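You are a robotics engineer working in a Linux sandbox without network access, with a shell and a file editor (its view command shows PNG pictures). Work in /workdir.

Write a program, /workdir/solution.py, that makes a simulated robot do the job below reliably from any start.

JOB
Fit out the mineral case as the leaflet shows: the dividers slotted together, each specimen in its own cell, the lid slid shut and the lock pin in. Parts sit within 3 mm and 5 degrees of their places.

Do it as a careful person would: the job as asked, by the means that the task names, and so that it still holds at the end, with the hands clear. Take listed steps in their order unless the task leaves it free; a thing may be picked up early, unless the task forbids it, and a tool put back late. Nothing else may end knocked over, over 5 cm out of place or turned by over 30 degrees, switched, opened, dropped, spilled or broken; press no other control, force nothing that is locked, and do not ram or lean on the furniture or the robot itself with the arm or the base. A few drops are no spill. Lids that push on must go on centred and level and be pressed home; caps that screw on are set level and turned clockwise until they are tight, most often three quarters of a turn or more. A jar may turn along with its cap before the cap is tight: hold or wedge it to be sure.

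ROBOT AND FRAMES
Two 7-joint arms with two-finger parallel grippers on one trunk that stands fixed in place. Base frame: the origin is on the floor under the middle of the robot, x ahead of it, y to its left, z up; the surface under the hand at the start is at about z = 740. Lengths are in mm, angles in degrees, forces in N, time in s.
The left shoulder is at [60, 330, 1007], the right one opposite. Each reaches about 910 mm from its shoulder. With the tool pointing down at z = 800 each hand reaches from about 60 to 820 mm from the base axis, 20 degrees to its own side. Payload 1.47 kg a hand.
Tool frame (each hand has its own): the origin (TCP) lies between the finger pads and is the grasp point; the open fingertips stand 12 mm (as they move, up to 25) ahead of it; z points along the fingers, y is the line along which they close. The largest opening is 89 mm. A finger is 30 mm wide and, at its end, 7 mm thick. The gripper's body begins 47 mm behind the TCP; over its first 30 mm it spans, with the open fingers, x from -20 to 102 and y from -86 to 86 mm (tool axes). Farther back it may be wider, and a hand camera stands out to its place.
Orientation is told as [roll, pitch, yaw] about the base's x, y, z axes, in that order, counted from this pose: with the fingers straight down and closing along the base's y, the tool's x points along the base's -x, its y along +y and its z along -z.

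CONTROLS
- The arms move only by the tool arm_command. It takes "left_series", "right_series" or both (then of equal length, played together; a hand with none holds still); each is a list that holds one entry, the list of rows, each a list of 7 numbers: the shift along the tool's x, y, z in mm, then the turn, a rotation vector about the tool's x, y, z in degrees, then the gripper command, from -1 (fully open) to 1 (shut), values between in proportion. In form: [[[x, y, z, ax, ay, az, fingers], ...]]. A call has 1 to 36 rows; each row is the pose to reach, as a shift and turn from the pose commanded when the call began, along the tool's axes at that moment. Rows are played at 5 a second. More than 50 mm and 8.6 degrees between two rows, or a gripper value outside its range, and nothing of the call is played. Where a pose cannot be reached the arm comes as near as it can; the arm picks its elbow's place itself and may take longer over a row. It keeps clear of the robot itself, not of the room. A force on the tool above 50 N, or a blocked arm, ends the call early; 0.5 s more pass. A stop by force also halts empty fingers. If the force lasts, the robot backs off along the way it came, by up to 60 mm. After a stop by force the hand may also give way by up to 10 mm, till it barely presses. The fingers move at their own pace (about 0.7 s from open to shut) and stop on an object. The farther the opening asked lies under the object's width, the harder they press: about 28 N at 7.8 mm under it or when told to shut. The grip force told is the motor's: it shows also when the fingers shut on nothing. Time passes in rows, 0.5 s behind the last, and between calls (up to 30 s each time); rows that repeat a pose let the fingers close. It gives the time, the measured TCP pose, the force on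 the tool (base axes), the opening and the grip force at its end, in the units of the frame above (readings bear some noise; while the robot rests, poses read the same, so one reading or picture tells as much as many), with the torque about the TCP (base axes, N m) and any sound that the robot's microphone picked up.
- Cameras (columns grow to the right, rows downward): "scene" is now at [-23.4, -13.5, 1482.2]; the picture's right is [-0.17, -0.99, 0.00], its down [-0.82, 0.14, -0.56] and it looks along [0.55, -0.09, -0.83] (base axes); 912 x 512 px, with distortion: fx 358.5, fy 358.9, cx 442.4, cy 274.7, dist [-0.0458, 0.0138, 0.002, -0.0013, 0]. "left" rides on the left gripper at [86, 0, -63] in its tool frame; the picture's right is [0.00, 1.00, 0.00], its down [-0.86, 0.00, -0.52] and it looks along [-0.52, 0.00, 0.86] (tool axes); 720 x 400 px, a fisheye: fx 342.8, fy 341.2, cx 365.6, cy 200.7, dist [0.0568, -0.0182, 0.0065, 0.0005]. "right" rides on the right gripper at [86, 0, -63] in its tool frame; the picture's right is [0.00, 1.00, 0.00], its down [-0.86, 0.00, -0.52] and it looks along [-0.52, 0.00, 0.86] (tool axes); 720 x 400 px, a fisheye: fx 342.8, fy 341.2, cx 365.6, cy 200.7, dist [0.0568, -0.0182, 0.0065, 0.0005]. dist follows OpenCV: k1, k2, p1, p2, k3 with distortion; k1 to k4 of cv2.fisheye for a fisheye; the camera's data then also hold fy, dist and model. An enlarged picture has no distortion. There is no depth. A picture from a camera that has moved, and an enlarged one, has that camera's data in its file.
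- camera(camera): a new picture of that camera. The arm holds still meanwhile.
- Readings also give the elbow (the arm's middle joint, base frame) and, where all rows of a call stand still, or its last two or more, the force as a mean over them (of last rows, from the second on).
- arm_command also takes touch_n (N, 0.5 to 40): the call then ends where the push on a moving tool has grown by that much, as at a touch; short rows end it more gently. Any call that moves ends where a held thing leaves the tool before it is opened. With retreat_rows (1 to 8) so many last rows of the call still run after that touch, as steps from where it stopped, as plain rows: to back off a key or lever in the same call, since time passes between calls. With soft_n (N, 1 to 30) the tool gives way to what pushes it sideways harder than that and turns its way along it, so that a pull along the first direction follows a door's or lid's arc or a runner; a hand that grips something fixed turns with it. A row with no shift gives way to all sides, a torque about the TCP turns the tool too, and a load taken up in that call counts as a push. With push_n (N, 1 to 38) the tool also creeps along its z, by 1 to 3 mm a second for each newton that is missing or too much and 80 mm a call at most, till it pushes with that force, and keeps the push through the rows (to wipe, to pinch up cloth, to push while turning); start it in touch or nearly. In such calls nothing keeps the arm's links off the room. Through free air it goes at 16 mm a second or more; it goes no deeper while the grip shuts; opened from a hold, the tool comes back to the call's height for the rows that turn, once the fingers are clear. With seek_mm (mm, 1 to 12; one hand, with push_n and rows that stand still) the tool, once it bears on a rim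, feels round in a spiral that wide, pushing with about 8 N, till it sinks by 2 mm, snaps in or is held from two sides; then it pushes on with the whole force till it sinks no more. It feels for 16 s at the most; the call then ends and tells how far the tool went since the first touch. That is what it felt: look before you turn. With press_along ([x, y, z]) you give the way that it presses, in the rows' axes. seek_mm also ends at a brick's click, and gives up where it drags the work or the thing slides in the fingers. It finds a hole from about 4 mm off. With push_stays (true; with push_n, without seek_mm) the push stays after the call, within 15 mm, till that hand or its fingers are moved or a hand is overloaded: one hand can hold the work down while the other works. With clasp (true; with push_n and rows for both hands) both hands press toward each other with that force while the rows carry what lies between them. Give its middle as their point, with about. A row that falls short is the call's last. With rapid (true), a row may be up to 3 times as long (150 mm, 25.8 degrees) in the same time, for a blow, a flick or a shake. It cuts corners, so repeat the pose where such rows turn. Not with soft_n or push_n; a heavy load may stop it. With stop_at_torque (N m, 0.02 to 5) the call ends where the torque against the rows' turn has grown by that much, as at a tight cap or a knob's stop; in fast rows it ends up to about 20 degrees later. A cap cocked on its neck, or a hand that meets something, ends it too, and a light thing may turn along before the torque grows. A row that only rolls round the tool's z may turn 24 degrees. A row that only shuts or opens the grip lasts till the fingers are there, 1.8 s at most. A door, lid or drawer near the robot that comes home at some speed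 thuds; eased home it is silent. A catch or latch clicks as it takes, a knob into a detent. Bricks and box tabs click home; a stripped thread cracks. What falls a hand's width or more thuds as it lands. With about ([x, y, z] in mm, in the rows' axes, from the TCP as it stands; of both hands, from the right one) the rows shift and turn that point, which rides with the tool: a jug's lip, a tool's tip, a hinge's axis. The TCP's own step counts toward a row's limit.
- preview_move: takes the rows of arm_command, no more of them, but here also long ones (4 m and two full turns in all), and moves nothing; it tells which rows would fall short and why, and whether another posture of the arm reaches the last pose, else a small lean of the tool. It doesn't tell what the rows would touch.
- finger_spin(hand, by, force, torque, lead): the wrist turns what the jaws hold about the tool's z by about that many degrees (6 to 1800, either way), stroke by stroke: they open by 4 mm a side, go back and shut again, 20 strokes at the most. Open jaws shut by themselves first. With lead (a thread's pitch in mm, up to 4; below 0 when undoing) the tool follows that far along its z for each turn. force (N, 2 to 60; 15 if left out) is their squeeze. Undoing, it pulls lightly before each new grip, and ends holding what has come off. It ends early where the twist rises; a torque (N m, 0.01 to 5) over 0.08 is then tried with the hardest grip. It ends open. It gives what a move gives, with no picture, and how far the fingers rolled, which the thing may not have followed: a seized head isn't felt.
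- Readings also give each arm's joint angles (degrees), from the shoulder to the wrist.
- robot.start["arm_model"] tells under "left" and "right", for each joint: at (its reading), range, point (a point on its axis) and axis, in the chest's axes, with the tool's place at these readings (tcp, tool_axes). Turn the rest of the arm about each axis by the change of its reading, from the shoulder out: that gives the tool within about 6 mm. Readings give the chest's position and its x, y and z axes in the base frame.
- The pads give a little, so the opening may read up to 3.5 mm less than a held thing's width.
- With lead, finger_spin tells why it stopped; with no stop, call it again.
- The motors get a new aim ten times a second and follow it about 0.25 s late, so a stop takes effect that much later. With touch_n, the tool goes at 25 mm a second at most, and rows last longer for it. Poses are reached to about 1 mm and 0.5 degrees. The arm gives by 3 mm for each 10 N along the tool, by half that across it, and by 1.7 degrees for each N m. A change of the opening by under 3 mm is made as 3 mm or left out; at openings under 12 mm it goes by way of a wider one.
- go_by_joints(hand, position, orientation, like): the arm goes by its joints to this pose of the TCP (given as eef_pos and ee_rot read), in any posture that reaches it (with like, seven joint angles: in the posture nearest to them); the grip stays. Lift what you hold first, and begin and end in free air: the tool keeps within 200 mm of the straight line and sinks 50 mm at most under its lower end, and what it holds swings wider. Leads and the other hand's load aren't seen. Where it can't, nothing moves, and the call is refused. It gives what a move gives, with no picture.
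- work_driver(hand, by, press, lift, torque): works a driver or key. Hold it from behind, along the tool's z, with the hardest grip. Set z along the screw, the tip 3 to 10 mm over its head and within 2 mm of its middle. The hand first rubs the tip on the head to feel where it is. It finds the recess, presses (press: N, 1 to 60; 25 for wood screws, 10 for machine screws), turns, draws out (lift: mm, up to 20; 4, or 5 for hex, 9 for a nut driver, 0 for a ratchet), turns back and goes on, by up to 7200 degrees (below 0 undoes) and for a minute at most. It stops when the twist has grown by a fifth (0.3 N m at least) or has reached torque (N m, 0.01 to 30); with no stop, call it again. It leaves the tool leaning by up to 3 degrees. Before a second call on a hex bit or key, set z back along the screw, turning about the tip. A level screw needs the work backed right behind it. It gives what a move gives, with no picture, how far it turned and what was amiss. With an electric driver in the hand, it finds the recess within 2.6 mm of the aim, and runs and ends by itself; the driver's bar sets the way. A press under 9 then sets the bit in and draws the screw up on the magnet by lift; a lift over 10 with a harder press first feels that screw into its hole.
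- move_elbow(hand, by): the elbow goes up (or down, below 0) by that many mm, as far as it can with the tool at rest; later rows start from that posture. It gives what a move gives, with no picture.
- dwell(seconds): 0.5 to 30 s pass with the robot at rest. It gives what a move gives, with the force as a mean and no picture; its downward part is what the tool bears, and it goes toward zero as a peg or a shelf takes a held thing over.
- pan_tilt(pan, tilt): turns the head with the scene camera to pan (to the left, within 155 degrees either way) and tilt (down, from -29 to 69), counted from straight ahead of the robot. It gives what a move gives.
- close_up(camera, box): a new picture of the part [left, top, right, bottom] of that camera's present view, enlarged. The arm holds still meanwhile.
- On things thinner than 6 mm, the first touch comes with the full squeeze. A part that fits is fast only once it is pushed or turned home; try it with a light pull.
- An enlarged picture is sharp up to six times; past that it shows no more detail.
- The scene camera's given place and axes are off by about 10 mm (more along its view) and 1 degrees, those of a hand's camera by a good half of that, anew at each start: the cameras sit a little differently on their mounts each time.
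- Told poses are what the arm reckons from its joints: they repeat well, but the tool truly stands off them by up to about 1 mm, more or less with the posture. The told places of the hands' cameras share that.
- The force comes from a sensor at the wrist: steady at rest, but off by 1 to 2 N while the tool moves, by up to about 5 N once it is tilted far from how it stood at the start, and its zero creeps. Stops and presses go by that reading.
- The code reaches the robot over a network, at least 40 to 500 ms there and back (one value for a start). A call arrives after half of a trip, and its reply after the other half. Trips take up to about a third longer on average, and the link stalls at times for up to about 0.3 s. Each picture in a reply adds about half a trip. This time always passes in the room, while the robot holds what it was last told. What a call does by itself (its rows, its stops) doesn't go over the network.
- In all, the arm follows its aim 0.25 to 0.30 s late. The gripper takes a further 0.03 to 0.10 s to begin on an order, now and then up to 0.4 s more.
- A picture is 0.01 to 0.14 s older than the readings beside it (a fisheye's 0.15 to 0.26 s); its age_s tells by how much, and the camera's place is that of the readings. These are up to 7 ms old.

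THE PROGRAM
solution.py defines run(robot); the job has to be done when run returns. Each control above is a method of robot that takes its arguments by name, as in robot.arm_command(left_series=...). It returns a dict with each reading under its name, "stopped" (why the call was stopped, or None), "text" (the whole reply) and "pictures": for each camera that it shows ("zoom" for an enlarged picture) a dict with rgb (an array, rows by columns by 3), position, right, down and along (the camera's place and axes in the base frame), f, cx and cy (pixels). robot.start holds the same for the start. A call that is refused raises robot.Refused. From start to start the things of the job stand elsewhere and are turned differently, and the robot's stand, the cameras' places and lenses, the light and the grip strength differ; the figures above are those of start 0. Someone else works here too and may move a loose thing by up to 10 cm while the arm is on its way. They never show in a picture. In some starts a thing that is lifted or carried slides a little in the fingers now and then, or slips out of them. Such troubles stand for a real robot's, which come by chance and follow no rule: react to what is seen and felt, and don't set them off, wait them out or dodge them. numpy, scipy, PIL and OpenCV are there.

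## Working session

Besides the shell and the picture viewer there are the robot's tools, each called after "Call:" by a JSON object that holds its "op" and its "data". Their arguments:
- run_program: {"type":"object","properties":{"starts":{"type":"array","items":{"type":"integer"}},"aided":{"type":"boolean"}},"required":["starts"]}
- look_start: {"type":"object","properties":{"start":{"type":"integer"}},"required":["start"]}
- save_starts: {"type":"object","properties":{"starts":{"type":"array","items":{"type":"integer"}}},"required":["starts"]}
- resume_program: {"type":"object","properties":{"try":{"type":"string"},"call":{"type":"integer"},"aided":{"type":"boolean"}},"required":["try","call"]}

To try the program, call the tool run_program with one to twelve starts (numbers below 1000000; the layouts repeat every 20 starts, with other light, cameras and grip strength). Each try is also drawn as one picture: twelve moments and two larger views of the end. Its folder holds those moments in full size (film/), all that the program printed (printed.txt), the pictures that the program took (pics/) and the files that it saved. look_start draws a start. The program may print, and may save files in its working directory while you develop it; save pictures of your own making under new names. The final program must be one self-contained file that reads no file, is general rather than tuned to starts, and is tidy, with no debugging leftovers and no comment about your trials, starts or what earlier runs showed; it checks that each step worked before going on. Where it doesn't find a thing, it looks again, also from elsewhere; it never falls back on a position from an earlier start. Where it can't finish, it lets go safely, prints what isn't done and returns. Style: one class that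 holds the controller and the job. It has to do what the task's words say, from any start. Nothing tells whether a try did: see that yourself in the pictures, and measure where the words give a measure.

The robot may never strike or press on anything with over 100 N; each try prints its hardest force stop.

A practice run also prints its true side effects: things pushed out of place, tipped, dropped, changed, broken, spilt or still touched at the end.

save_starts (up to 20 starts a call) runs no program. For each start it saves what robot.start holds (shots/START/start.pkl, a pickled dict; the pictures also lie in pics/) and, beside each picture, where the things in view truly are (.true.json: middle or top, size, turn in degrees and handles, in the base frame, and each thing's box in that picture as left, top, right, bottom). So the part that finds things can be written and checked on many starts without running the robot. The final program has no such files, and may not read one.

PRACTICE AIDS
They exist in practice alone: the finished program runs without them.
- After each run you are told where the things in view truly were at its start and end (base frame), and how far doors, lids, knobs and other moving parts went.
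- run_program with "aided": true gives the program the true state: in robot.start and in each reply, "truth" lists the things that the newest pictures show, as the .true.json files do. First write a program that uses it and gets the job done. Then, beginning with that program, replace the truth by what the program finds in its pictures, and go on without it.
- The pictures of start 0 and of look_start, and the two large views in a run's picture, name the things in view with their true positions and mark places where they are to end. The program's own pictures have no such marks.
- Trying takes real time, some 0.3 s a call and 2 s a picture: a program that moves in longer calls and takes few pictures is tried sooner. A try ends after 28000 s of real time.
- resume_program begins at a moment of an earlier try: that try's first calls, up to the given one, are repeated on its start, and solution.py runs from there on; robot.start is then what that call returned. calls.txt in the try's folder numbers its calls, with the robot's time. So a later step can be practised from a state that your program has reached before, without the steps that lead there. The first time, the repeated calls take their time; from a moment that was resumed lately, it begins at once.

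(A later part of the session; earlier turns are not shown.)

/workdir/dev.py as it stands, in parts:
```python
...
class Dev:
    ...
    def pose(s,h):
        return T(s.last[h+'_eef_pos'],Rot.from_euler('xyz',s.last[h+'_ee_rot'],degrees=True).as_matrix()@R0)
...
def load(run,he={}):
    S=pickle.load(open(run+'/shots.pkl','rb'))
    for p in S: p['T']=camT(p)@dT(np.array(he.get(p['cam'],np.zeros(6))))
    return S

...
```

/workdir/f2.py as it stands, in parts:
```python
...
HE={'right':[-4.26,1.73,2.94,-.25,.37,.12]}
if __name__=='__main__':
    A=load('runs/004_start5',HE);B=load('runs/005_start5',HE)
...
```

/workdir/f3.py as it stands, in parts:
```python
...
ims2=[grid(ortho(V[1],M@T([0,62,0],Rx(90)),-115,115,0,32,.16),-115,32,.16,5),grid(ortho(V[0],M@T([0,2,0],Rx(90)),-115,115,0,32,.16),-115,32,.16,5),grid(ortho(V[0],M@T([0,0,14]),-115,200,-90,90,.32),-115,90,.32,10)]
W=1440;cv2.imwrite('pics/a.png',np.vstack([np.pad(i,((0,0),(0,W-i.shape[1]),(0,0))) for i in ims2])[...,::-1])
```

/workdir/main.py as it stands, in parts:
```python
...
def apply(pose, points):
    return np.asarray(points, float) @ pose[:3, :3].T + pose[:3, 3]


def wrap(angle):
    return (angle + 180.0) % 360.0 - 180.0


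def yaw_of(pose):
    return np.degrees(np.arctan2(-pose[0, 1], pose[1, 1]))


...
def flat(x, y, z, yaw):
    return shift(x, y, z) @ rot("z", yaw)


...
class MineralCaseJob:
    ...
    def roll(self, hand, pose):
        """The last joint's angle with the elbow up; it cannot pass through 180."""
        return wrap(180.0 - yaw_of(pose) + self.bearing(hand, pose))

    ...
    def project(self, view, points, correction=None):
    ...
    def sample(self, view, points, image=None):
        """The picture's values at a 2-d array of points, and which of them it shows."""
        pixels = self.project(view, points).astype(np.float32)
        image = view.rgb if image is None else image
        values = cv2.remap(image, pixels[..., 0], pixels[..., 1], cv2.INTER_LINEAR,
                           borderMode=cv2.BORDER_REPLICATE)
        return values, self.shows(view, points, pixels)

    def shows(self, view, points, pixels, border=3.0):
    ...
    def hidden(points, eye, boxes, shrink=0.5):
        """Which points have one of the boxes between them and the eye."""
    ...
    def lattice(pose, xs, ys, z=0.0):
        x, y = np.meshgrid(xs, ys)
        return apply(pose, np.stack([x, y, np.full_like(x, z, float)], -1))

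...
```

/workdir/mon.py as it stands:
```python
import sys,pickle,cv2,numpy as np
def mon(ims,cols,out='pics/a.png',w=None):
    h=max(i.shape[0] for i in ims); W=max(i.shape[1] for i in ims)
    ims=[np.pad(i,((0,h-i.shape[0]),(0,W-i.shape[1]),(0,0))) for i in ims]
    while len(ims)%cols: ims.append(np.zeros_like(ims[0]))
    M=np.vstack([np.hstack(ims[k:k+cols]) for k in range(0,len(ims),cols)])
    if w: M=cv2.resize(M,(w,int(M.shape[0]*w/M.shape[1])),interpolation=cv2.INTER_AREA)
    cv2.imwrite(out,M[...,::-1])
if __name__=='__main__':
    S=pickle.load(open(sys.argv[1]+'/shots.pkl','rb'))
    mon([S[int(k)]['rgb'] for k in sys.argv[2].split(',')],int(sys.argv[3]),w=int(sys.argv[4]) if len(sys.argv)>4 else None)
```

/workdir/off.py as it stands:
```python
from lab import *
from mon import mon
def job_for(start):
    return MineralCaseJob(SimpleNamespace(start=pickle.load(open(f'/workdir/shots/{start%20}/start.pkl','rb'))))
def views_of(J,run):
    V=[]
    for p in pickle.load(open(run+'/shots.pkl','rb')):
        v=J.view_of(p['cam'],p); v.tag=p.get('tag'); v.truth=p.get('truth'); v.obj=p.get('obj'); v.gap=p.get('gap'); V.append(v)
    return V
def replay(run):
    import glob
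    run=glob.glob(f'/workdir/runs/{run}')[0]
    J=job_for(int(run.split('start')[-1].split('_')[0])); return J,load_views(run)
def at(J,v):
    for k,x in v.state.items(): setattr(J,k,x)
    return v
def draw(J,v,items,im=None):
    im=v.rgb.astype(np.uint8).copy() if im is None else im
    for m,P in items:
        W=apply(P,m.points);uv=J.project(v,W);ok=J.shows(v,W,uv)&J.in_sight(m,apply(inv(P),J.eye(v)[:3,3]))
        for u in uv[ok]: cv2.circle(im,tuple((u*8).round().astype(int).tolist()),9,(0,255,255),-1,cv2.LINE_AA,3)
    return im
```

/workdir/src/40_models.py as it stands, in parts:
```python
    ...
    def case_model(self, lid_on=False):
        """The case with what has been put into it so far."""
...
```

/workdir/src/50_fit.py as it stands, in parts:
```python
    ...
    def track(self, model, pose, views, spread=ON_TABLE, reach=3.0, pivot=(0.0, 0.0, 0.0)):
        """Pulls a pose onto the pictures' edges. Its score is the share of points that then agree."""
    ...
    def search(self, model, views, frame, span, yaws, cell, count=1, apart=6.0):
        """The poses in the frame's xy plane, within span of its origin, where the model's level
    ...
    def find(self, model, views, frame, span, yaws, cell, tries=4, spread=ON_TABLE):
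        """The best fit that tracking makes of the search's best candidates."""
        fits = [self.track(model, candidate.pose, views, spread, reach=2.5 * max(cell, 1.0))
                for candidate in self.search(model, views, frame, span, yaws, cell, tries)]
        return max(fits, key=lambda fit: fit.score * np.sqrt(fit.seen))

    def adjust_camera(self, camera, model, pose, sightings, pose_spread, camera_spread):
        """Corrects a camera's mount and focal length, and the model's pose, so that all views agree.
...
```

```bash
cd /workdir; cat > t5.py <<'EOF'
from off import *
def survey(s):
    J,V=replay(f'01[67]_start{s}'); V=list(V.values()); import glob
    T=pickle.load(open(glob.glob(f'/workdir/runs/01[67]_start{s}')[0]+'/truth.pkl','rb'))
    return J,V,T
def ortho(J,views,cell=2.0,x=(200,960),y=(-800,620),z=TABLE):
    xs=np.arange(x[1],x[0],-cell); ys=np.arange(y[1],y[0],-cell)
    P=np.stack([*np.meshgrid(xs,ys,indexing='ij'),np.full((len(xs),len(ys)),z)],-1)
    tot=0;cnt=0
    for k,v in enumerate(views):
        im,ok=J.sample(v,P); w=ok*(1e-3 if v.model else 1.0); tot=tot+im*w[...,None]; cnt=cnt+w
    return (tot/np.maximum(cnt,1e-6)[...,None]).clip(0,255).astype(np.uint8)
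if __name__=='__main__':
    ims=[]
    for s in range(20):
        J,V,T=survey(s); im=ortho(J,V[:7],2.2).copy(); cv2.putText(im,str(s),(5,25),0,0.9,(0,255,255),2); ims.append(im)
    mon(ims[:10],3,'pics/a.png'); mon(ims[10:],3,'pics/b.png')
EOF
python3 t5.py
```

```text
(no output)
```

View /workdir/pics/a.png

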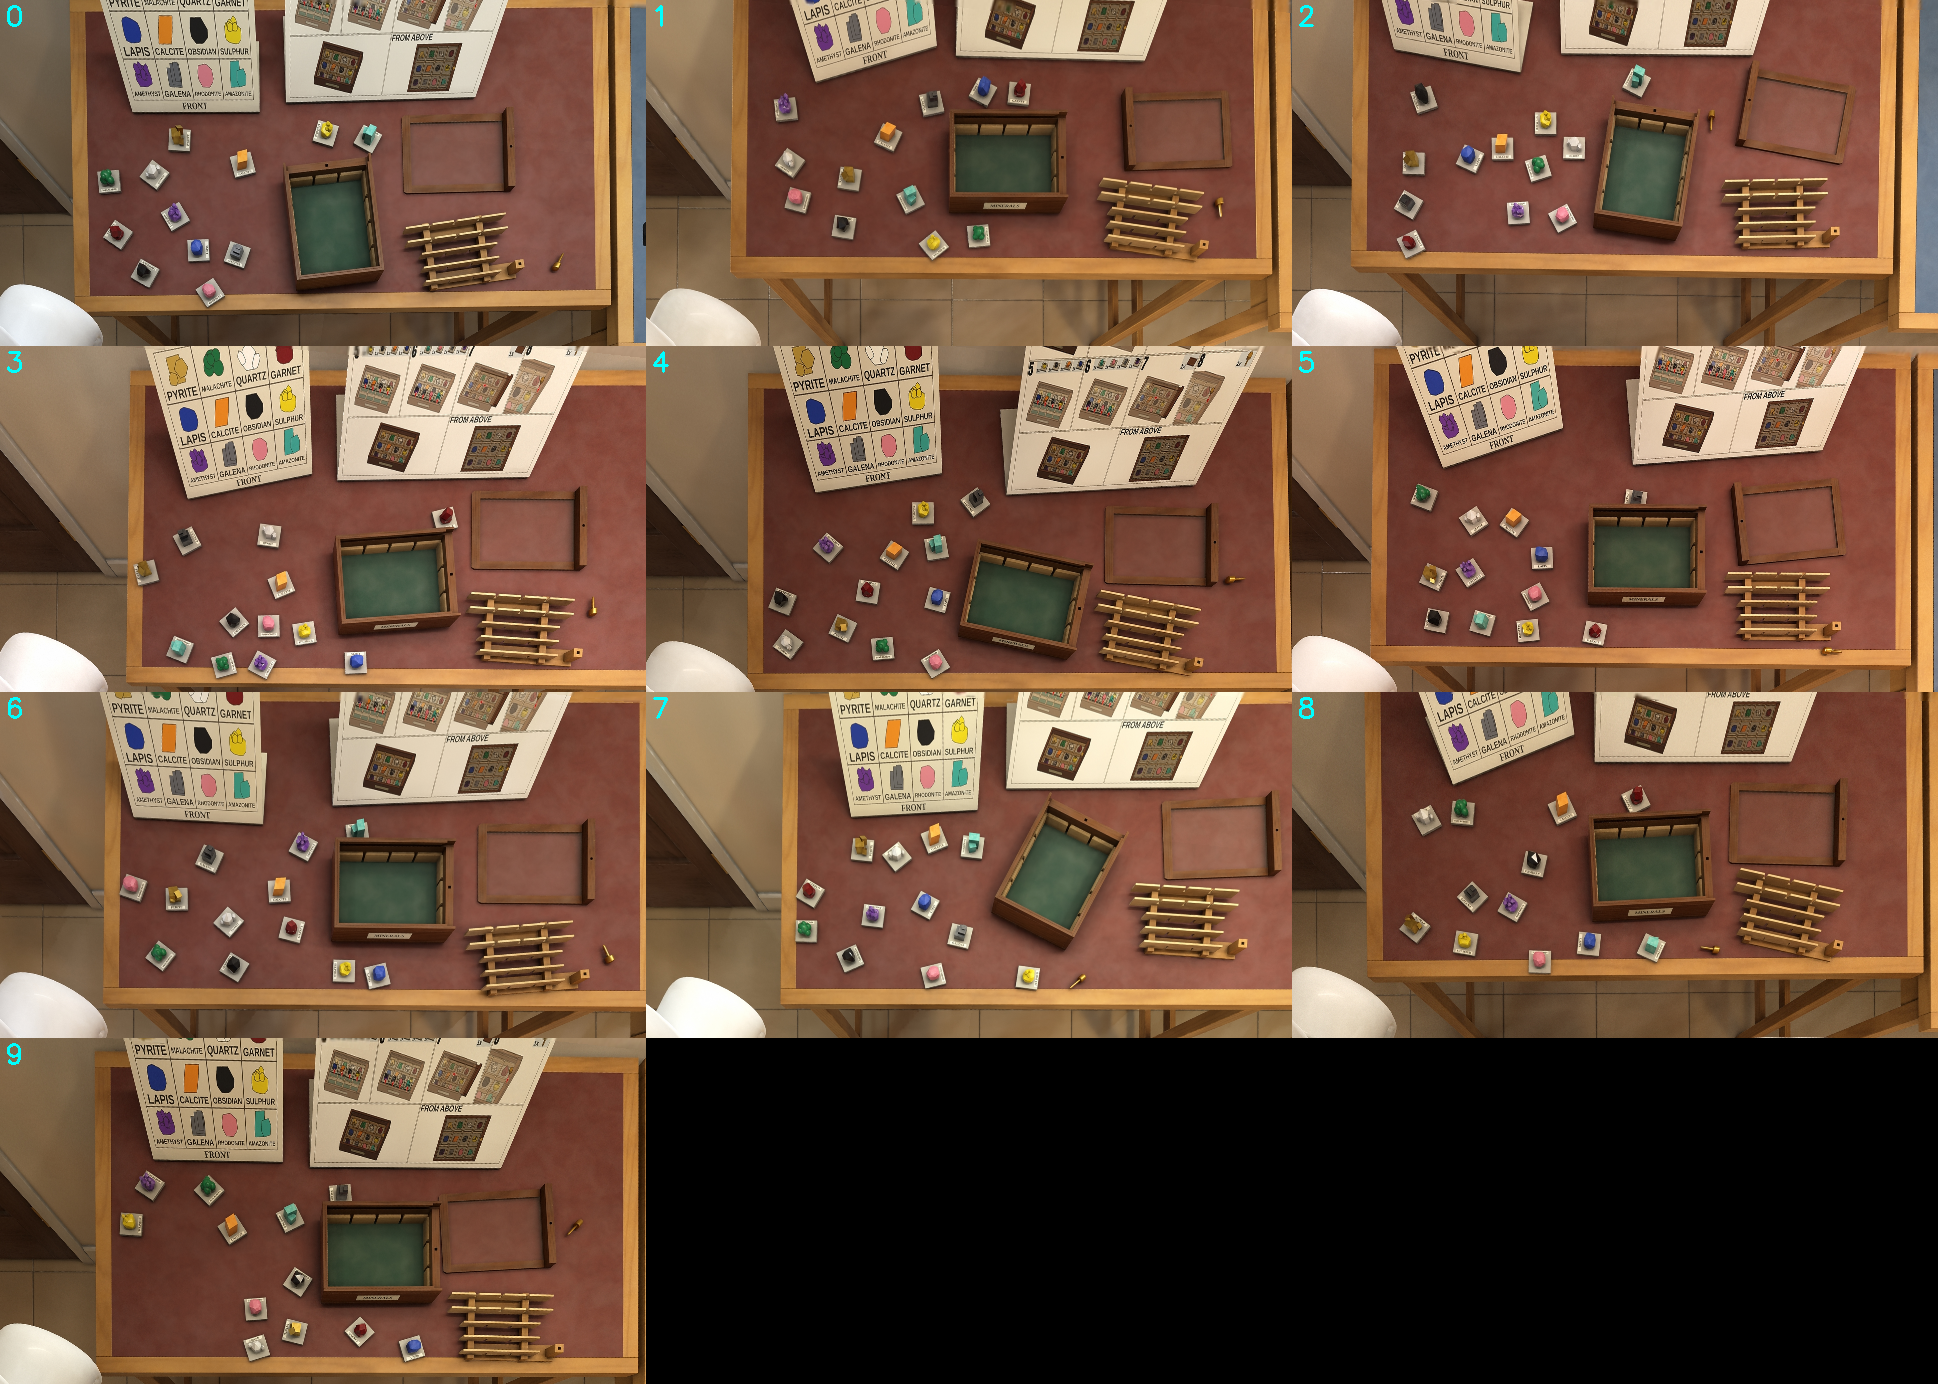

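View /workdir/pics/b.png

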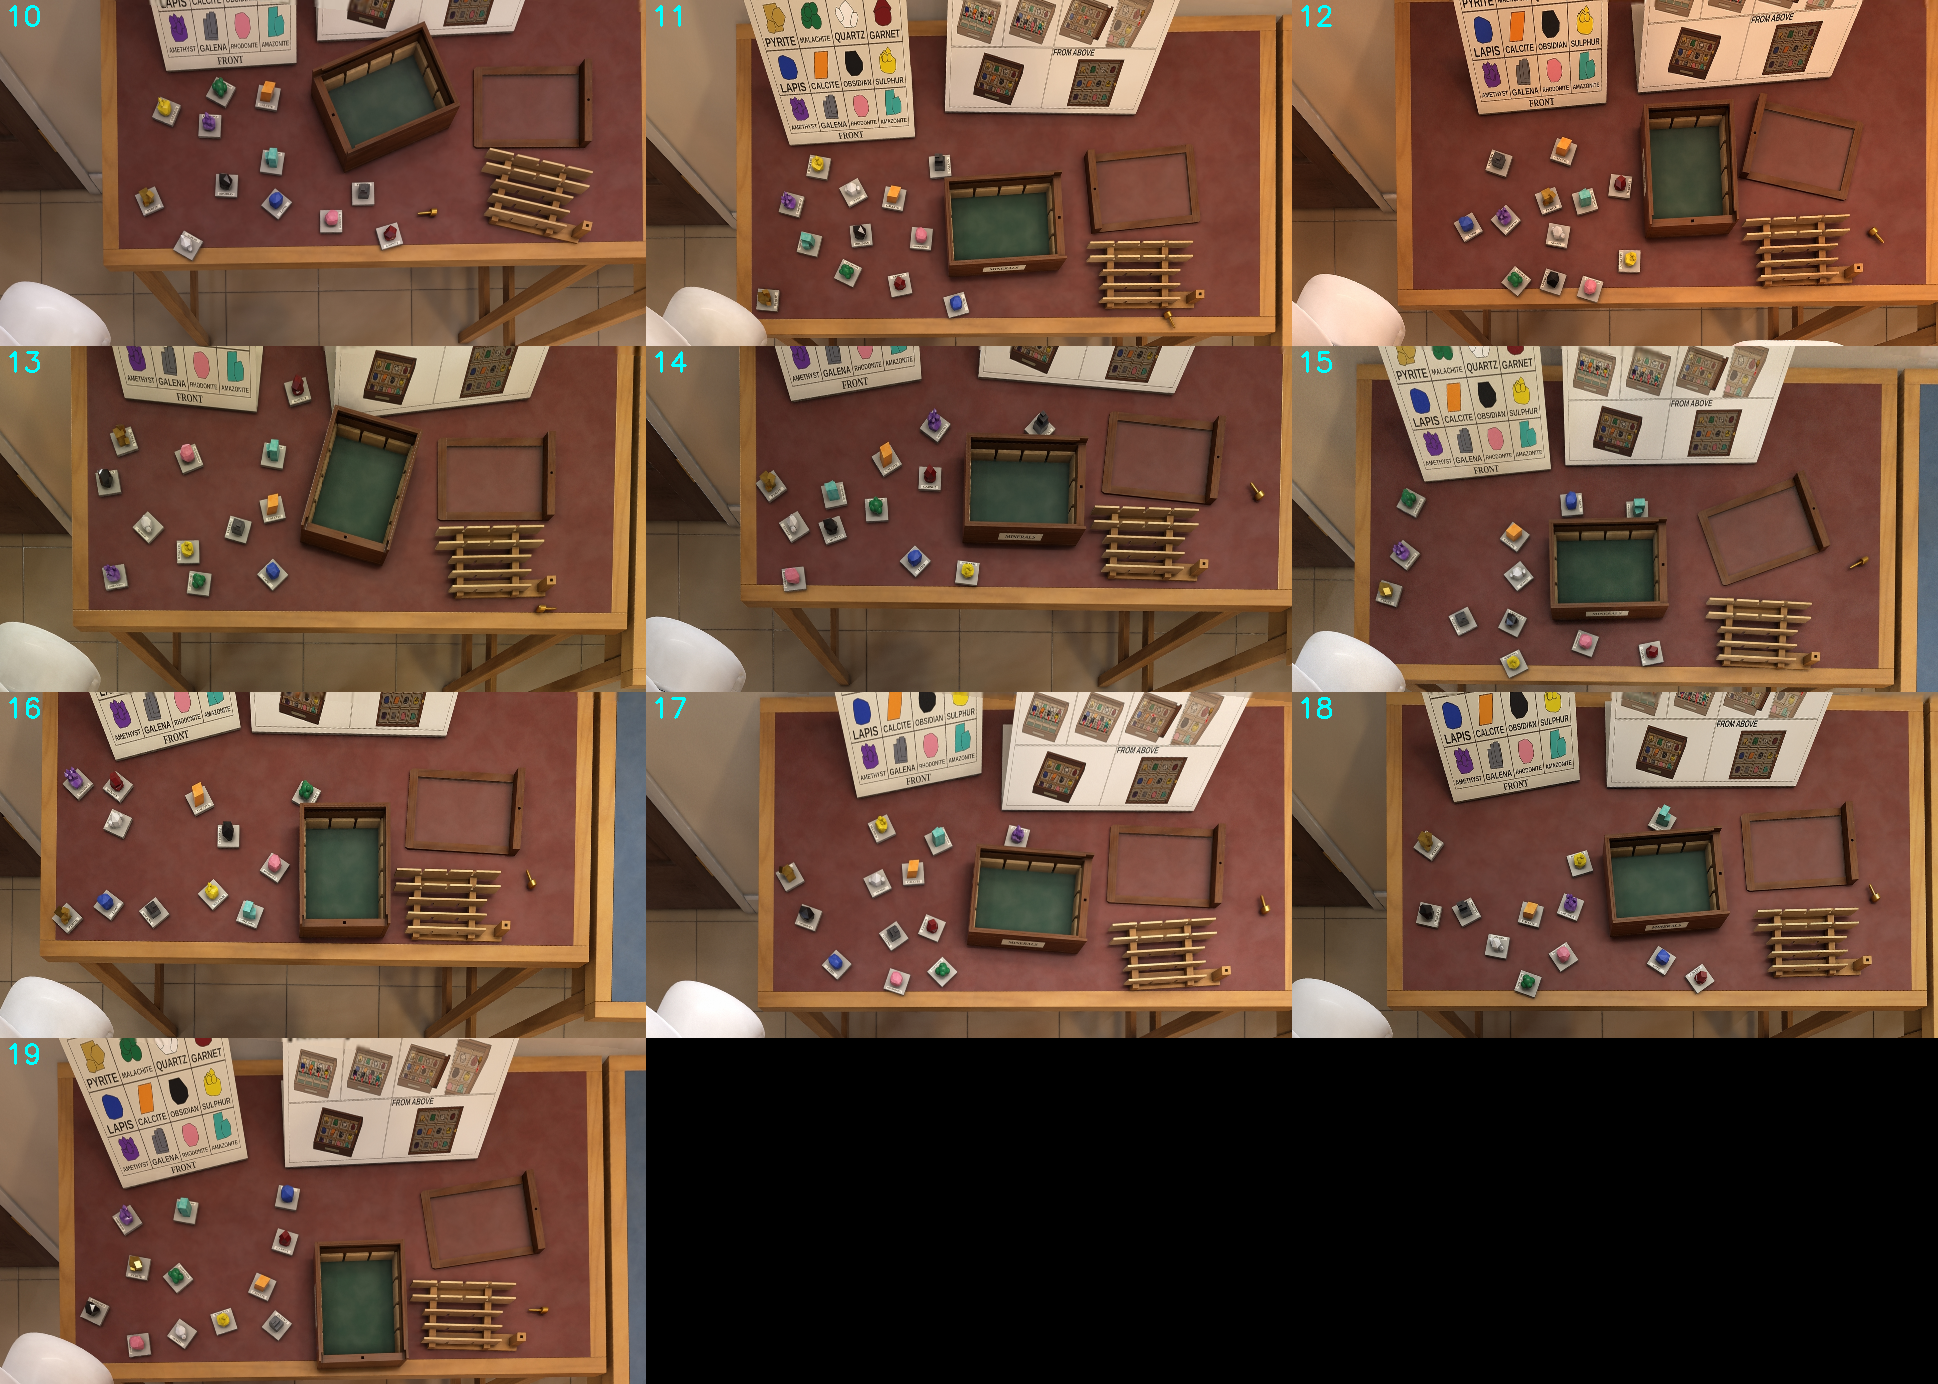

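```bash
cd /workdir
grep GRIP runs/009_start5/log.txt | cut -c1-130; python3 - <<'EOF'
from t5 import *
J,V,T=survey(3)
am=J.robot.start['arm_model']['right']; print(am if not isinstance(am,dict) else {k:(v if k!='joints' else [(j['range']) for j in v]) for k,v in am.items()})
mon([V[7].rgb.astype(np.uint8),survey(17)[1][7].rgb.astype(np.uint8)],1)
EOF
```

```text
   GRIP pyrite     x left 0.0 gap 28.8 27.9 [ 0.7  3.4  1.2  1.4 -3.5 -6.6] 1.00 [ 0.2  1.9 -4.   7.3 -6.5 -7.6] 0.98 [-0.07 -0.07
   GRIP pyrite     y left 0.0 gap 25.7 25.1 [ 2.6  2.3 -0.1 -0.3  0.3  1. ] 1.00 [ 2.9  2.9  0.3 -0.4  0.5  0.9] 1.00 [ 0.02 -0.15
   GRIP malachite  x left 0.0 gap 28.8 28.8 [ 0.3 -2.4 -0.1  0.7  0.3  0.2] 1.00 [ 0.6 -2.4  0.1  0.9  0.4 -0. ] 1.00 [-0.02 -0.01
   GRIP malachite  y left 0.0 gap 26.0 26.0 [-2.4 -0.1  0.2  0.4 -0.1  1.2] 1.00 [-2.  -0.2  0.5  0.6 -0.8  1.3] 1.00 [-0.2   0.11
   GRIP quartz     x left 0.0 gap 20.5 20.5 [ -0.6   3.6   1.5   2.   -2.6 -38.3] 0.95 [ -1.7   1.3   2.   -5.5  -2.7 -40.5] 0.76 
   GRIP quartz     y left 0.0 gap 20.5 20.5 [ 2.3  2.3  0.1 -0.2  0.   2. ] 1.00 [ 3.   2.3 -0.1 -0.1  0.3  2.4] 1.00 [-0.32 -0.04
   GRIP garnet     x left 0.0 gap 0.0 0.0 [-8.  8.  0.  0.  0.  6.] 0.00 [-8.  8.  0.  0.  0.  6.] 0.00 [-0.21 -0.03 -0.03]
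   GRIP garnet     y left 0.0 gap 0.0 0.0 [ 4.  -4.5  0.1 -0.  -0.  -0.9] 0.34 [ 4.  -4.5  0.1 -0.  -0.  -0.9] 0.00 [-0.07 -0.02 -
   GRIP lapis      x left 0.0 gap 27.3 27.3 [-0.9  3.  -0.1 -0.4 -0.3 -0.2] 1.00 [-0.7  1.6 -0.2 -1.3 -0.8 -0.1] 1.00 [-0.16 -0.02
   GRIP lapis      y left 0.0 gap 24.8 24.8 [ 2.3  2.   0.1 -0.   0.1 -0.1] 1.00 [2.8 1.7 0.4 0.  0.4 0.1] 1.00 [-0.27  0.14 -0.68
   GRIP calcite    x left 0.0 gap 20.5 20.5 [-0.4  4.4  1.1  2.5 -4.6  8.7] 0.90 [  1.8   4.3   0.3   1.1 -10.7  12.4] 1.00 [-0.29
   GRIP calcite    y left 0.0 gap 22.9 22.9 [-0.   0.9  0.2  0.4  0.1 -0.4] 0.93 [ 0.   0.4 -0.2  0.4  0.3 -0.1] 0.91 [-0.33  0.24
   GRIP obsidian   x left 0.0 gap 27.6 27.6 [ 1.1 -0.5  0.2  0.2  0.2  0.1] 0.98 [ 1.3 -0.7  0.   0.2  0.1  0.1] 0.98 [-0.26  0.21
   GRIP obsidian   y left 0.0 gap 25.7 25.7 [-2.9  0.4  0.2  0.1  0.  -0.3] 1.00 [-2.4  0.3  0.7  0.3 -0.4  0. ] 1.00 [-0.24  0.18
   GRIP sulphur    x left 0.0 gap 25.7 25.7 [-0.8  2.6 -0.  -0.3 -0.1 -0.1] 1.00 [-0.6  2.3  0.1 -1.  -0.6 -0.1] 1.00 [-0.15  0.15
   GRIP sulphur    y left 0.0 gap 24.5 24.5 [ 0.  -0.1  0.1  0.1  0.1 -0. ] 1.00 [ 0.4  0.   0.3  0.3 -0.  -0.3] 1.00 [-0.45  0.09
   GRIP amethyst   x left 0.0 gap 26.4 26.4 [-0.7  2.3 -0.  -0.4 -0.1  0.1] 1.00 [-1.   1.2  0.2  0.7 -6.4 -0.3] 0.63 [-0.27  0.07
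   GRIP amethyst   y left 0.0 gap 25.1 25.1 [-0.1  0.8 -0.1 -0.2 -0.  -0.1] 1.00 [ 1.9  1.4  0.5 -0.5  0.7  0.3] 1.00 [-0.21  0.29
   GRIP rhodonite  x left 0.0 gap 25.7 25.7 [-1.3  2.4  0.1 -0.3 -0.2 -0.1] 1.00 [-0.8  2.1 -0.3 -1.2 -0.3 -0.2] 1.00 [-0.27  0.38
   GRIP rhodonite  y left 0.0 gap 27.6 27.6 [-2.1  0.6  1.   0.4 -2.8 -0.5] 1.00 [-1.8  0.3  0.6  0.5 -2.9 -0.3] 1.00 [-0.24  0.32
   GRIP amazonite  x left 0.0 gap 26.7 26.7 [-1.2 -0.4  0.2 -0.   0.3 -0.2] 1.00 [-1.6 -1.2 -0.3  0.1  7.1 -0.2] 0.70 [-0.18  0.26
   GRIP amazonite  y left 0.0 gap 22.3 22.3 [-0.3  0.3 -0.1  0.4  0.1 -4.8] 1.00 [-2.9  0.6 -0.6  0.6 -0.3 -4.9] 1.00 [-0.22  0.29
   GRIP galena     x left 0.0 gap 22.0 22.0 [-1.4 -2.8 -0.8 -1.4  1.1  4.9] 1.00 [-0.7 -3.3 -0.2 -0.1  0.2  4.4] 1.00 [-0.02 -0.74
   GRIP galena     y left 0.0 gap 22.0 22.0 [-2.5  1.2 -0.3 -0.1 -0.3  4.3] 1.00 [-2.   1.8 -0.5  0.1 -0.8  4.4] 1.00 [-0.09 -0.76
{'at': [-74.94, -19.96, 51.84, 121.93, 16.44, 71.43, 149.79], 'range': [[-175.0, 175.0], [-116.0, 118.0], [-175.0, 175.0], [-3.0, 181.0], [-175.0, 175.0], [-95.0, 178.0], [-175.0, 175.0]], 'point': [[60.0, -330.0, 0.0], [60.0, -330.0, 0.0], [34.0, -233.4, 275.4], [81.8, -252.1, 286.5], [393.9, -408.4, 248.0], [393.9, -408.4, 248.0], [459.6, -446.7, 151.0]], 'axis': [[0.0, 0.0, 1.0], [0.9656, 0.2599, 0.0], [-0.0887, 0.3296, 0.9399], [0.4046, 0.8742, -0.2684], [0.8193, -0.4769, -0.3182], [0.503, 0.8643, -0.0001], [0.0001, -0.0002, -1.0]], 'slides': [False, False, False, False, False, False, False], 'tcp': [459.6, -446.7, 1.2], 'tool_axes': [[-1.0, -0.0002, -0.0001], [-0.0002, 1.0, -0.0002], [0.0001, -0.0002, -1.0]]}
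```

View /workdir/pics/a.png

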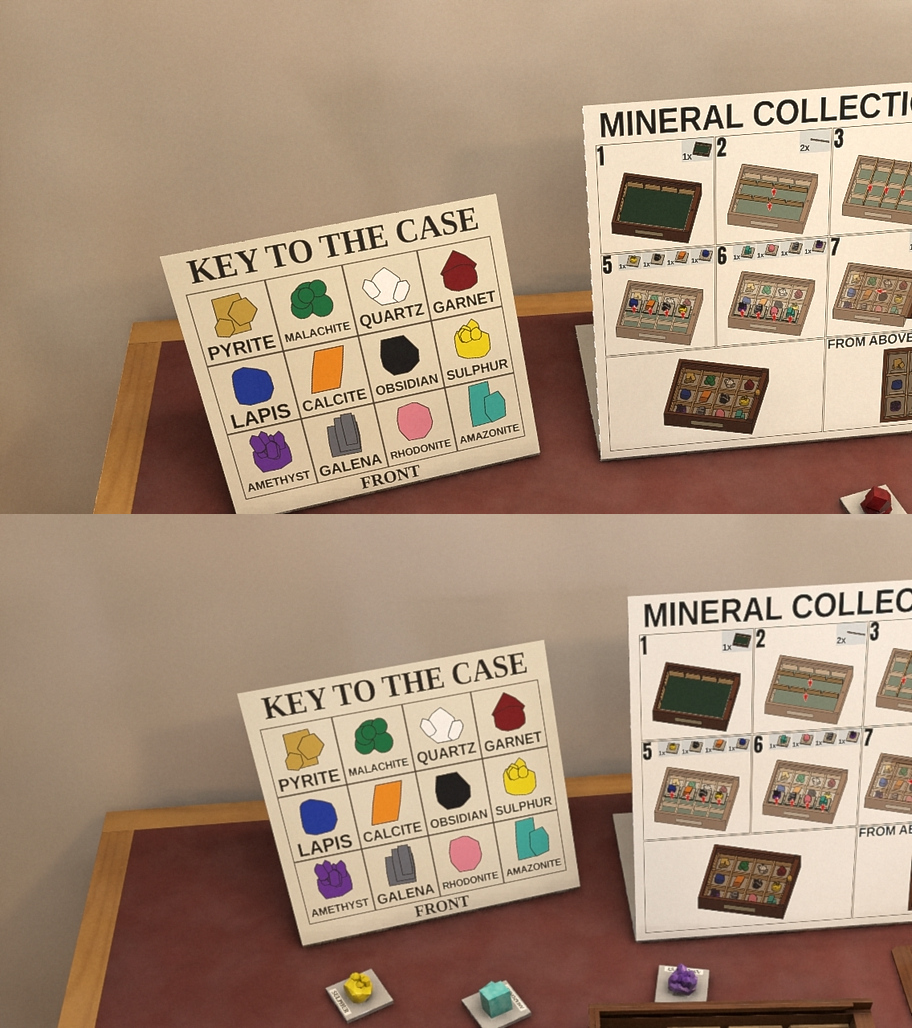

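```bash
cd /workdir; python3 - <<'EOF'
from t5 import *
J,V,T=survey(17); v=V[7]; E=J.eye(v)
def ray(u): return E[:3,:3]@np.r_[(np.array(u)-[0,514]-v.centre)/v.focal,1]
def foot(u): r=ray(u); return E[:3,3]+r*(743-E[2,3])/r[2]
for a,b,t in (((302,945),(580,886),(238,693)),((580,886),(302,945),(544,640)),((637,940),(912,927),(628,597))):
    A,B=foot(a),foot(b); d=(B-A)/norm(B-A); r=ray(t); P=E[:3,3]+r*((A-E[:3,3])@d)/(r@d); w=P-A
    print(A,B,norm(B-A),w,norm(w),np.degrees(np.arctan2(norm(w[:2]),w[2])))
print([ (x.rgb.shape,x.focal[0].round()) for x in V])
EOF
cat runs/016_start3/log.txt | cut -c1-220 | head -4
```

```text
[726.17 155.96 743.  ] [ 779.46 -116.68  743.  ] 277.80000436430714 [132.2   25.84 183.36] 227.5206895228378 36.301147633895745
[ 779.46 -116.68  743.  ] [726.17 155.96 743.  ] 277.80000436430714 [117.07  22.88 193.81] 227.57614662598078 31.611237358306237
[ 699.62 -162.08  743.  ] [ 689.33 -428.5   743.  ] 266.6181001589292 [200.72  -7.76 227.87] 303.7665937919087 41.39709234193094
[((512, 912, 3), np.float64(383.0)), ((514, 912, 3), np.float64(918.0)), ((514, 912, 3), np.float64(966.0)), ((514, 912, 3), np.float64(1000.0)), ((514, 912, 3), np.float64(1280.0)), ((514, 912, 3), np.float64(1349.0)), ((514, 912, 3), np.float64(1347.0)), ((514, 912, 3), np.float64(1078.0))]
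#1 t3.5 go_by_joints {'hand': 'left', 'position': [200.0, 640.0, 1050.0], 'orientation': [0.0, -0.0, -120.0], 'like': [-66, -27, 0, 129, 0, 78, -6]} -> [199.5, 639.9, 1049.8] [0.1, 0.1, -120.0] F[0.3, -0.2, 0.0] T[0.03, 
#2 t7.8 go_by_joints {'hand': 'right', 'position': [250.0, -560.0, 1050.0], 'orientation': [0.0, -0.0, 180.0], 'like': [0, -46, -34, 133, -24, 87, -24]} -> [249.8, -560.0, 1049.4] [0.1, 0.1, -180.0] F[0.1, 0.4, -0.2] T[-
#3 t9.0 pan_tilt {'pan': -6, 'tilt': 54} -> [249.9, -559.8, 1049.7] [0.2, 0.2, 180.0] F[0.3, 0.1, 0.0] T[0.0, 0.01, 0.01] gap 88.7 gf 0.0 q[-1, -46, -34, 134, -24, 87, -25]  
#4 camera scene
```

```bash
cd /workdir
cat > t6.py <<'EOF'
from t5 import *
# calibrate the scene camera on the true case pose, collect specimen candidates
R={}
for s in range(20):
    J,V,T=survey(s); sv=V[1:7]; m=J.case_model(); c=[a for a in T if 'case' in a['name']][0]; P=flat(*c['centre'][:2],TABLE,c['yaw'])
    t=time.time(); C=J.search(m,sv,flat(520,-150,TABLE,0),(280,320),np.arange(0,180,2),2.5,3,apart=40); t1=time.time()-t
    F=[J.track(m,c_.pose@rot('z',a),sv,(10,10,10,1,1,10),5) for c_ in C[:1] for a in (0,180)]
    print(s,'%.1fs'%t1,[round(x.match,2) for x in C],[(round(f.score,2),round(wrap(yaw_of(f.pose)-c['yaw']))) for f in F],(F[0].pose[:3,3]-P[:3,3]).round())
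    f=max(F,key=lambda f:f.score); sg=[]
    for v in sv:
        g=J.track(m,f.pose,[v],(10,10,10,1,1,10),2)
        if g.seen>100 and g.score>0.6: sg.append((v,g.pose))
    J.adjust_camera('scene',m,P,sg,(0,0,0,0,0,0.001),(10,10,15,1,1,1,0.3))
    R[s]=dict(corr=J.correction['scene'],case=P)
    m=J.models['specimen']; t=time.time()
    C=J.search(m,sv,flat(540,50,TABLE,0),(330,500),np.arange(0,90,6),1.5,22,apart=55)
    R[s]['spec']=[(c_.match,f.score,f.pose) for c_ in C for f in [J.track(m,c_.pose,sv,ON_TABLE,3)]]
    print('   ',len(sg),'%.1fs'%(time.time()-t),' '.join('%.2f/%.2f'%(a,b) for a,b,_ in R[s]['spec'][8:17]))
pickle.dump(R,open('survey.pkl','wb'))
EOF
python3 t6.py
```

```text
0 1.1s [np.float32(0.83), np.float32(0.55), np.float32(0.51)] [(np.float64(0.89), 1), (np.float64(0.63), -178)] [ 12.  19. -12.]
    5 1.1s 0.81/0.72 0.79/0.90 0.79/0.84 0.78/0.78 0.55/0.59 0.51/0.40 0.51/0.66 0.49/0.49 0.46/0.56
1 1.1s [np.float32(0.69), np.float32(0.45), np.float32(0.44)] [(np.float64(0.64), -179), (np.float64(0.73), -1)] [-11.  -5.  -9.]
    4 0.8s 0.80/0.56 0.79/0.59 0.78/0.67 0.77/0.59 0.51/0.52 0.49/0.44 0.44/0.56 0.40/0.56 0.39/0.62
2 0.9s [np.float32(0.66), np.float32(0.57), np.float32(0.47)] [(np.float64(0.75), 179), (np.float64(0.77), 0)] [-15.  -3.  -3.]
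    4 0.8s 0.76/0.86 0.75/0.85 0.74/0.59 0.72/0.73 0.51/0.58 0.49/0.64 0.45/0.38 0.45/0.58 0.44/0.39
3 0.9s [np.float32(0.77), np.float32(0.53), np.float32(0.52)] [(np.float64(0.72), 179), (np.float64(0.64), -2)] [-6.  4. -7.]
    4 0.9s 0.50/0.37 0.50/0.65 0.47/0.41 0.47/0.45 0.46/0.44 0.46/0.38 0.45/0.44 0.44/0.45 0.44/0.45
4 1.1s [np.float32(0.75), np.float32(0.5), np.float32(0.5)] [(np.float64(0.67), 180), (np.float64(0.88), 0)] [-17.   2.  -1.]
    4 1.0s 0.80/0.88 0.80/0.86 0.79/0.59 0.74/0.71 0.55/0.41 0.52/0.44 0.51/0.61 0.50/0.57 0.49/0.63
5 1.0s [np.float32(0.72), np.float32(0.49), np.float32(0.46)] [(np.float64(0.65), 180), (np.float64(0.55), -1)] [ -3.   9. -16.]
    4 0.9s 0.48/0.45 0.48/0.73 0.47/0.58 0.45/0.59 0.44/0.49 0.44/0.42 0.43/0.41 0.43/0.44 0.42/0.67
6 0.9s [np.float32(0.78), np.float32(0.52), np.float32(0.47)] [(np.float64(0.73), 180), (np.float64(0.67), 0)] [-4. -2.  4.]
    4 1.0s 0.39/0.53 0.38/0.50 0.37/0.46 0.37/0.53 0.36/0.58 0.34/0.50 0.33/0.45 0.33/0.52 0.32/0.36
7 1.0s [np.float32(0.62), np.float32(0.54), np.float32(0.46)] [(np.float64(0.74), 179), (np.float64(0.72), -1)] [ -7. -12.  -5.]
    4 0.9s 0.50/0.40 0.49/0.57 0.49/0.57 0.46/0.82 0.44/0.53 0.44/0.40 0.44/0.51 0.43/0.47 0.43/0.48
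8 1.0s [np.float32(0.71), np.float32(0.49), np.float32(0.48)] [(np.float64(0.68), -180), (np.float64(0.73), 0)] [11.  7. 10.]
    4 1.0s 0.81/0.82 0.80/0.87 0.76/0.83 0.72/0.69 0.53/0.64 0.50/0.59 0.48/0.43 0.42/0.47 0.42/0.59
9 1.0s [np.float32(0.76), np.float32(0.5), np.float32(0.49)] [(np.float64(0.69), -179), (np.float64(0.81), 0)] [ 3. 18. -5.]
    4 1.0s 0.79/0.72 0.79/0.73 0.76/0.71 0.63/0.69 0.58/0.64 0.52/0.46 0.51/0.57 0.48/0.50 0.48/0.31
10 1.0s [np.float32(0.8), np.float32(0.47), np.float32(0.44)] [(np.float64(0.7), 2), (np.float64(0.77), -179)] [17. -2. -0.]
    2 0.9s 0.44/0.33 0.43/0.44 0.42/0.49 0.42/0.56 0.42/0.57 0.42/0.51 0.42/0.42 0.41/0.47 0.40/0.55
11 1.0s [np.float32(0.73), np.float32(0.49), np.float32(0.46)] [(np.float64(0.64), -179), (np.float64(0.6), 0)] [ 11.  -8. -17.]
    4 1.0s 0.40/0.61 0.38/0.47 0.37/0.44 0.37/0.44 0.37/0.51 0.35/0.33 0.35/0.42 0.35/0.33 0.31/0.32
12 1.0s [np.float32(0.77), np.float32(0.67), np.float32(0.5)] [(np.float64(0.8), 180), (np.float64(0.67), -1)] [31. -2. -2.]
    4 1.0s 0.51/0.48 0.50/0.45 0.50/0.59 0.49/0.48 0.49/0.53 0.48/0.46 0.46/0.31 0.46/0.80 0.43/0.51
13 1.0s [np.float32(0.74), np.float32(0.51), np.float32(0.51)] [(np.float64(0.5), 0), (np.float64(0.51), 179)] [22.  6.  0.]Traceback (most recent call last):
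  File "/workdir/t6.py", line 13, in <module>
    J.adjust_camera('scene',m,P,sg,(0,0,0,0,0,0.001),(10,10,15,1,1,1,0.3))
    ~~~~~~~~~~~~~~~^^^^^^^^^^^^^^^^^^^^^^^^^^^^^^^^^^^^^^^^^^^^^^^^^^^^^^^
  File "/workdir/main.py", line 552, in adjust_camera
    values, np.r_[pose_spread, camera_spread], np.concatenate([match.found for match in matches]), tolerance)
                                               ~~~~~~~~~~~~~~^^^^^^^^^^^^^^^^^^^^^^^^^^^^^^^^^^^^
ValueError: need at least one array to concatenate
```

```bash
cd /workdir; cat > t6.py <<'EOF'
from t5 import *
R={}
for s in range(20):
    J,V,T=survey(s); sv=V[1:7]; m=J.case_model(); c=[a for a in T if 'case' in a['name']][0]; P=flat(*c['centre'][:2],TABLE,c['yaw'])
    C=J.search(m,sv,flat(520,-150,TABLE,0),(280,320),np.arange(0,180,2),2.5,3,apart=40)
    v=max(sv,key=lambda v:J.shows(v,apply(P,m.points),J.project(v,apply(P,m.points))).mean()+v.focal[0]*1e-5)
    g=J.find(m,[v],P,45,np.arange(-3,3.1,1),2.0,4,(10,10,10,1,1,10))
    J.adjust_camera('scene',m,P,[(v,g.pose)],(0,0,0,0,0,0.001),(10,10,15,1,1,1,0.3))
    g2=J.track(m,P,[v]); R[s]=dict(corr=J.correction['scene'],case=P)
    m=J.models['specimen']; t=time.time()
    S=J.search(m,sv,flat(540,50,TABLE,0),(330,500),np.arange(0,90,6),1.5,22,apart=55)
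    R[s]['spec']=[(c_.match,f.score,f.pose) for c_ in S for f in [J.track(m,c_.pose,sv,ON_TABLE,3)]]
    err=[min(norm(p[:2,3]-a['centre'][:2]) for _,_,p in R[s]['spec']) for a in T if 'specimen' in a['name']]
    print(s,'case %.2f/%.2f'%(C[0].match,C[1].match),'%.2f %.2f'%(g.score,g2.score),'err',np.round(np.sort(err)[[4,-2,-1]],1),' '.join('%.2f/%.2f'%(a,b) for a,b,_ in R[s]['spec'][9:15]))
pickle.dump(R,open('survey.pkl','wb'))
EOF
python3 t6.py
```

```text
0 case 0.83/0.55 0.87 0.87 err [5.3 6.4 6.6] 0.79/0.84 0.78/0.77 0.78/0.90 0.57/0.59 0.51/0.42 0.50/0.66
1 case 0.69/0.45 0.92 0.92 err [3.1 5.9 6.1] 0.80/0.64 0.79/0.65 0.79/1.00 0.50/0.63 0.48/0.49 0.40/0.53
2 case 0.66/0.57 0.88 0.88 err [4.1 4.8 4.9] 0.78/1.00 0.78/0.74 0.78/0.61 0.50/0.59 0.45/0.58 0.41/0.40
3 case 0.77/0.53 0.90 0.90 err [2.  3.7 5.4] 0.82/0.88 0.75/0.77 0.72/0.49 0.56/0.44 0.54/0.55 0.50/0.52
4 case 0.75/0.50 0.91 0.91 err [2.5 4.1 4.4] 0.80/0.88 0.79/0.58 0.73/0.71 0.55/0.42 0.52/0.43 0.52/0.61
5 case 0.72/0.49 0.91 0.91 err [ 4.   5.3 13.7] 0.77/0.74 0.72/0.68 0.54/0.50 0.54/0.68 0.52/0.64 0.51/0.46
6 case 0.78/0.52 0.95 0.95 err [1.9 2.9 3.4] 0.81/0.86 0.80/0.87 0.58/0.57 0.53/0.63 0.49/0.42 0.48/0.55
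7 case 0.62/0.54 0.92 0.92 err [2.3 3.5 3.6] 0.82/0.58 0.81/0.89 0.81/0.83 0.55/0.52 0.52/0.49 0.51/0.44
8 case 0.71/0.49 0.89 0.90 err [2.6 4.5 5.4] 0.80/0.59 0.76/0.97 0.71/0.58 0.52/0.63 0.50/0.58 0.47/0.44
9 case 0.76/0.50 0.93 0.93 err [4.2 8.  8.1] 0.79/0.72 0.77/0.71 0.63/0.69 0.57/0.63 0.51/0.46 0.51/0.56
10 case 0.80/0.47 0.93 0.92 err [6.6 7.5 8. ] 0.79/0.97 0.79/0.82 0.77/0.78 0.52/0.59 0.46/0.29 0.43/0.52
11 case 0.73/0.49 0.87 0.87 err [4.4 5.9 6.2] 0.81/0.85 0.80/0.55 0.80/0.68 0.58/0.64 0.51/0.58 0.48/0.50
12 case 0.77/0.67 0.96 0.96 err [1.8 3.  3.1] 0.82/0.71 0.82/0.64 0.79/0.72 0.56/0.45 0.51/0.44 0.51/0.47
13 case 0.74/0.51 0.65 0.64 err [ 7.9 16.2 17.6] 0.73/0.89 0.73/0.58 0.71/0.82 0.47/0.58 0.41/0.58 0.40/0.36
14 case 0.74/0.51 0.89 0.90 err [5.2 5.5 5.5] 0.79/0.66 0.79/0.85 0.49/0.44 0.48/0.50 0.45/0.46 0.43/0.51
15 case 0.71/0.47 0.89 0.89 err [1.  2.7 4.2] 0.74/0.80 0.73/1.00 0.65/0.85 0.57/0.65 0.50/0.68 0.47/0.53
16 case 0.81/0.78 0.93 0.93 err [4.8 5.6 6.3] 0.79/1.00 0.78/0.74 0.62/0.50 0.47/0.44 0.45/0.53 0.45/0.48
17 case 0.72/0.50 0.93 0.94 err [4.5 5.7 6.4] 0.75/0.86 0.73/0.71 0.67/0.58 0.53/0.66 0.49/0.55 0.49/0.42
18 case 0.73/0.49 0.91 0.92 err [3.3 4.3 4.6] 0.81/0.72 0.70/0.77 0.66/0.58 0.52/0.45 0.51/0.41 0.50/0.60
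19 case 0.78/0.71 0.82 0.83 err [4.5 5.5 7.2] 0.81/0.84 0.79/0.58 0.71/0.87 0.55/0.51 0.51/0.66 0.49/0.40
```

```bash
cd /workdir; cat > t7.py <<'EOF'
from t5 import *
R=pickle.load(open('survey.pkl','rb'))
def colour(J,views,pose):
    g=np.linspace(-6,6,7); core=np.concatenate([J.lattice(pose,g,g,z) for z in (10,14,18)])
    ring=np.concatenate([J.lattice(pose@rot('z',a),np.linspace(-20,20,15),[20.0],4.0) for a in (0,90,180,270)])
    def values(points): return np.concatenate([rgb[shown] for rgb,shown in (J.sample(v,points) for v in views)])
    return np.log((np.median(values(core),0)+10)/(np.percentile(values(ring),65,axis=0)+10))
def print_on(J,views,pose):
    out=[]
    for a in (0,90,180,270):
        side=pose@rot('z',a); pts=J.lattice(side,np.arange(-16,16.1,0.5),np.arange(-21.5,-17.9,0.5),4.0); best=[]
        for v in views:
            tone,shown=J.sample(v,pts,v.tone); shown&=~J.hidden(apply(inv(side),pts).reshape(-1,3),apply(inv(side),J.eye(v)[:3,3]),[(-16,16,-16,16,4,30)]).reshape(shown.shape)
            t=tone.mean(-1); d=abs(t[:,2:]-t[:,:-2])/t[:,1:-1]; ok=shown[:,1:-1]
            if ok.mean()>0.4: best.append(np.median(d[ok]))
        out.append(max(best) if best else np.nan)
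    return np.array(out)*100
if __name__=='__main__':
  F={};L=[]
  for s in range(20):
    J,V,T=survey(s); J.correction['scene']=R[s]['corr']; sv=V[1:7]
    for m,sc,p in R[s]['spec'][:12]:
        a=min((a for a in T if 'specimen' in a['name']),key=lambda a:norm(p[:2,3]-a['centre'][:2])); near=norm(p[:2,3]-a['centre'][:2])<20
        if m<0.575: continue
        c=colour(J,sv,p); n=a['name'].split()[0] if near else 'rhodonite' if c[0]>c[1] else 'amazonite'
        F.setdefault(n,[]).append(c)
        if near:
            k=round(wrap(a['yaw']-yaw_of(p))/90)%4; e=np.roll(print_on(J,sv,p),-k); L.append((s,n,e))
  for n,c in F.items():
    c=np.array(c); print('%-10s'%n,len(c),np.median(c,0),'lum sd %.2f range %.2f'%(c.mean(1).std(),np.ptp(c.mean(1))),'chroma max dev %.2f'%norm((c-c.mean(1,keepdims=True))-np.median(c-c.mean(1,keepdims=True),0),axis=1).max())
  pickle.dump(F,open('colours.pkl','wb'))
  E=np.array([e for _,_,e in L]); print('label',np.nanpercentile(E[:,0],[0,2,10,50]),np.isnan(E[:,0]).mean(),'others',np.nanpercentile(E[:,1:],[50,90,98,100]))
  for s,n,e in L:
    if np.nan_to_num(e[0],nan=1.0)<1.3*np.nanmax(e[1:]): print(s,n,e)
EOF
python3 t7.py
```

```text
obsidian   20 [-1.37 -1.4  -1.36] lum sd 0.32 range 1.35 chroma max dev 0.12
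amethyst   20 [-0.51 -0.86 -0.2 ] lum sd 0.08 range 0.28 chroma max dev 0.05
galena     18 [-0.96 -0.96 -0.9 ] lum sd 0.26 range 0.92 chroma max dev 0.06
lapis      20 [-0.85 -0.59  0.06] lum sd 0.06 range 0.27 chroma max dev 0.07
calcite    20 [ 0.24 -0.03 -0.75] lum sd 0.02 range 0.08 chroma max dev 0.16
rhodonite  20 [ 0.17 -0.25 -0.07] lum sd 0.03 range 0.16 chroma max dev 0.06
sulphur    20 [ 0.05 -0.03 -1.36] lum sd 0.09 range 0.37 chroma max dev 0.17
quartz     20 [0.13 0.15 0.22] lum sd 0.06 range 0.24 chroma max dev 0.03
malachite  20 [-1.33 -0.45 -0.83] lum sd 0.06 range 0.21 chroma max dev 0.09
garnet     20 [-0.56 -1.55 -1.5 ] lum sd 0.16 range 0.64 chroma max dev 0.32
pyrite     20 [-0.26 -0.48 -1.21] lum sd 0.29 range 1.10 chroma max dev 0.52
amazonite  20 [-0.48  0.07  0.08] lum sd 0.22 range 0.85 chroma max dev 0.09
label [0.84 1.27 1.57 2.63] 0.2727272727272727 others [0.4  0.67 0.79 1.07]
1 lapis [ nan 0.82 0.3   nan]
7 quartz [ nan 0.99 0.26  nan]
12 malachite [ nan  nan 0.78 0.48]
17 amethyst [ nan 0.38 1.01 0.28]
18 malachite [ nan 1.07 0.31  nan]
```

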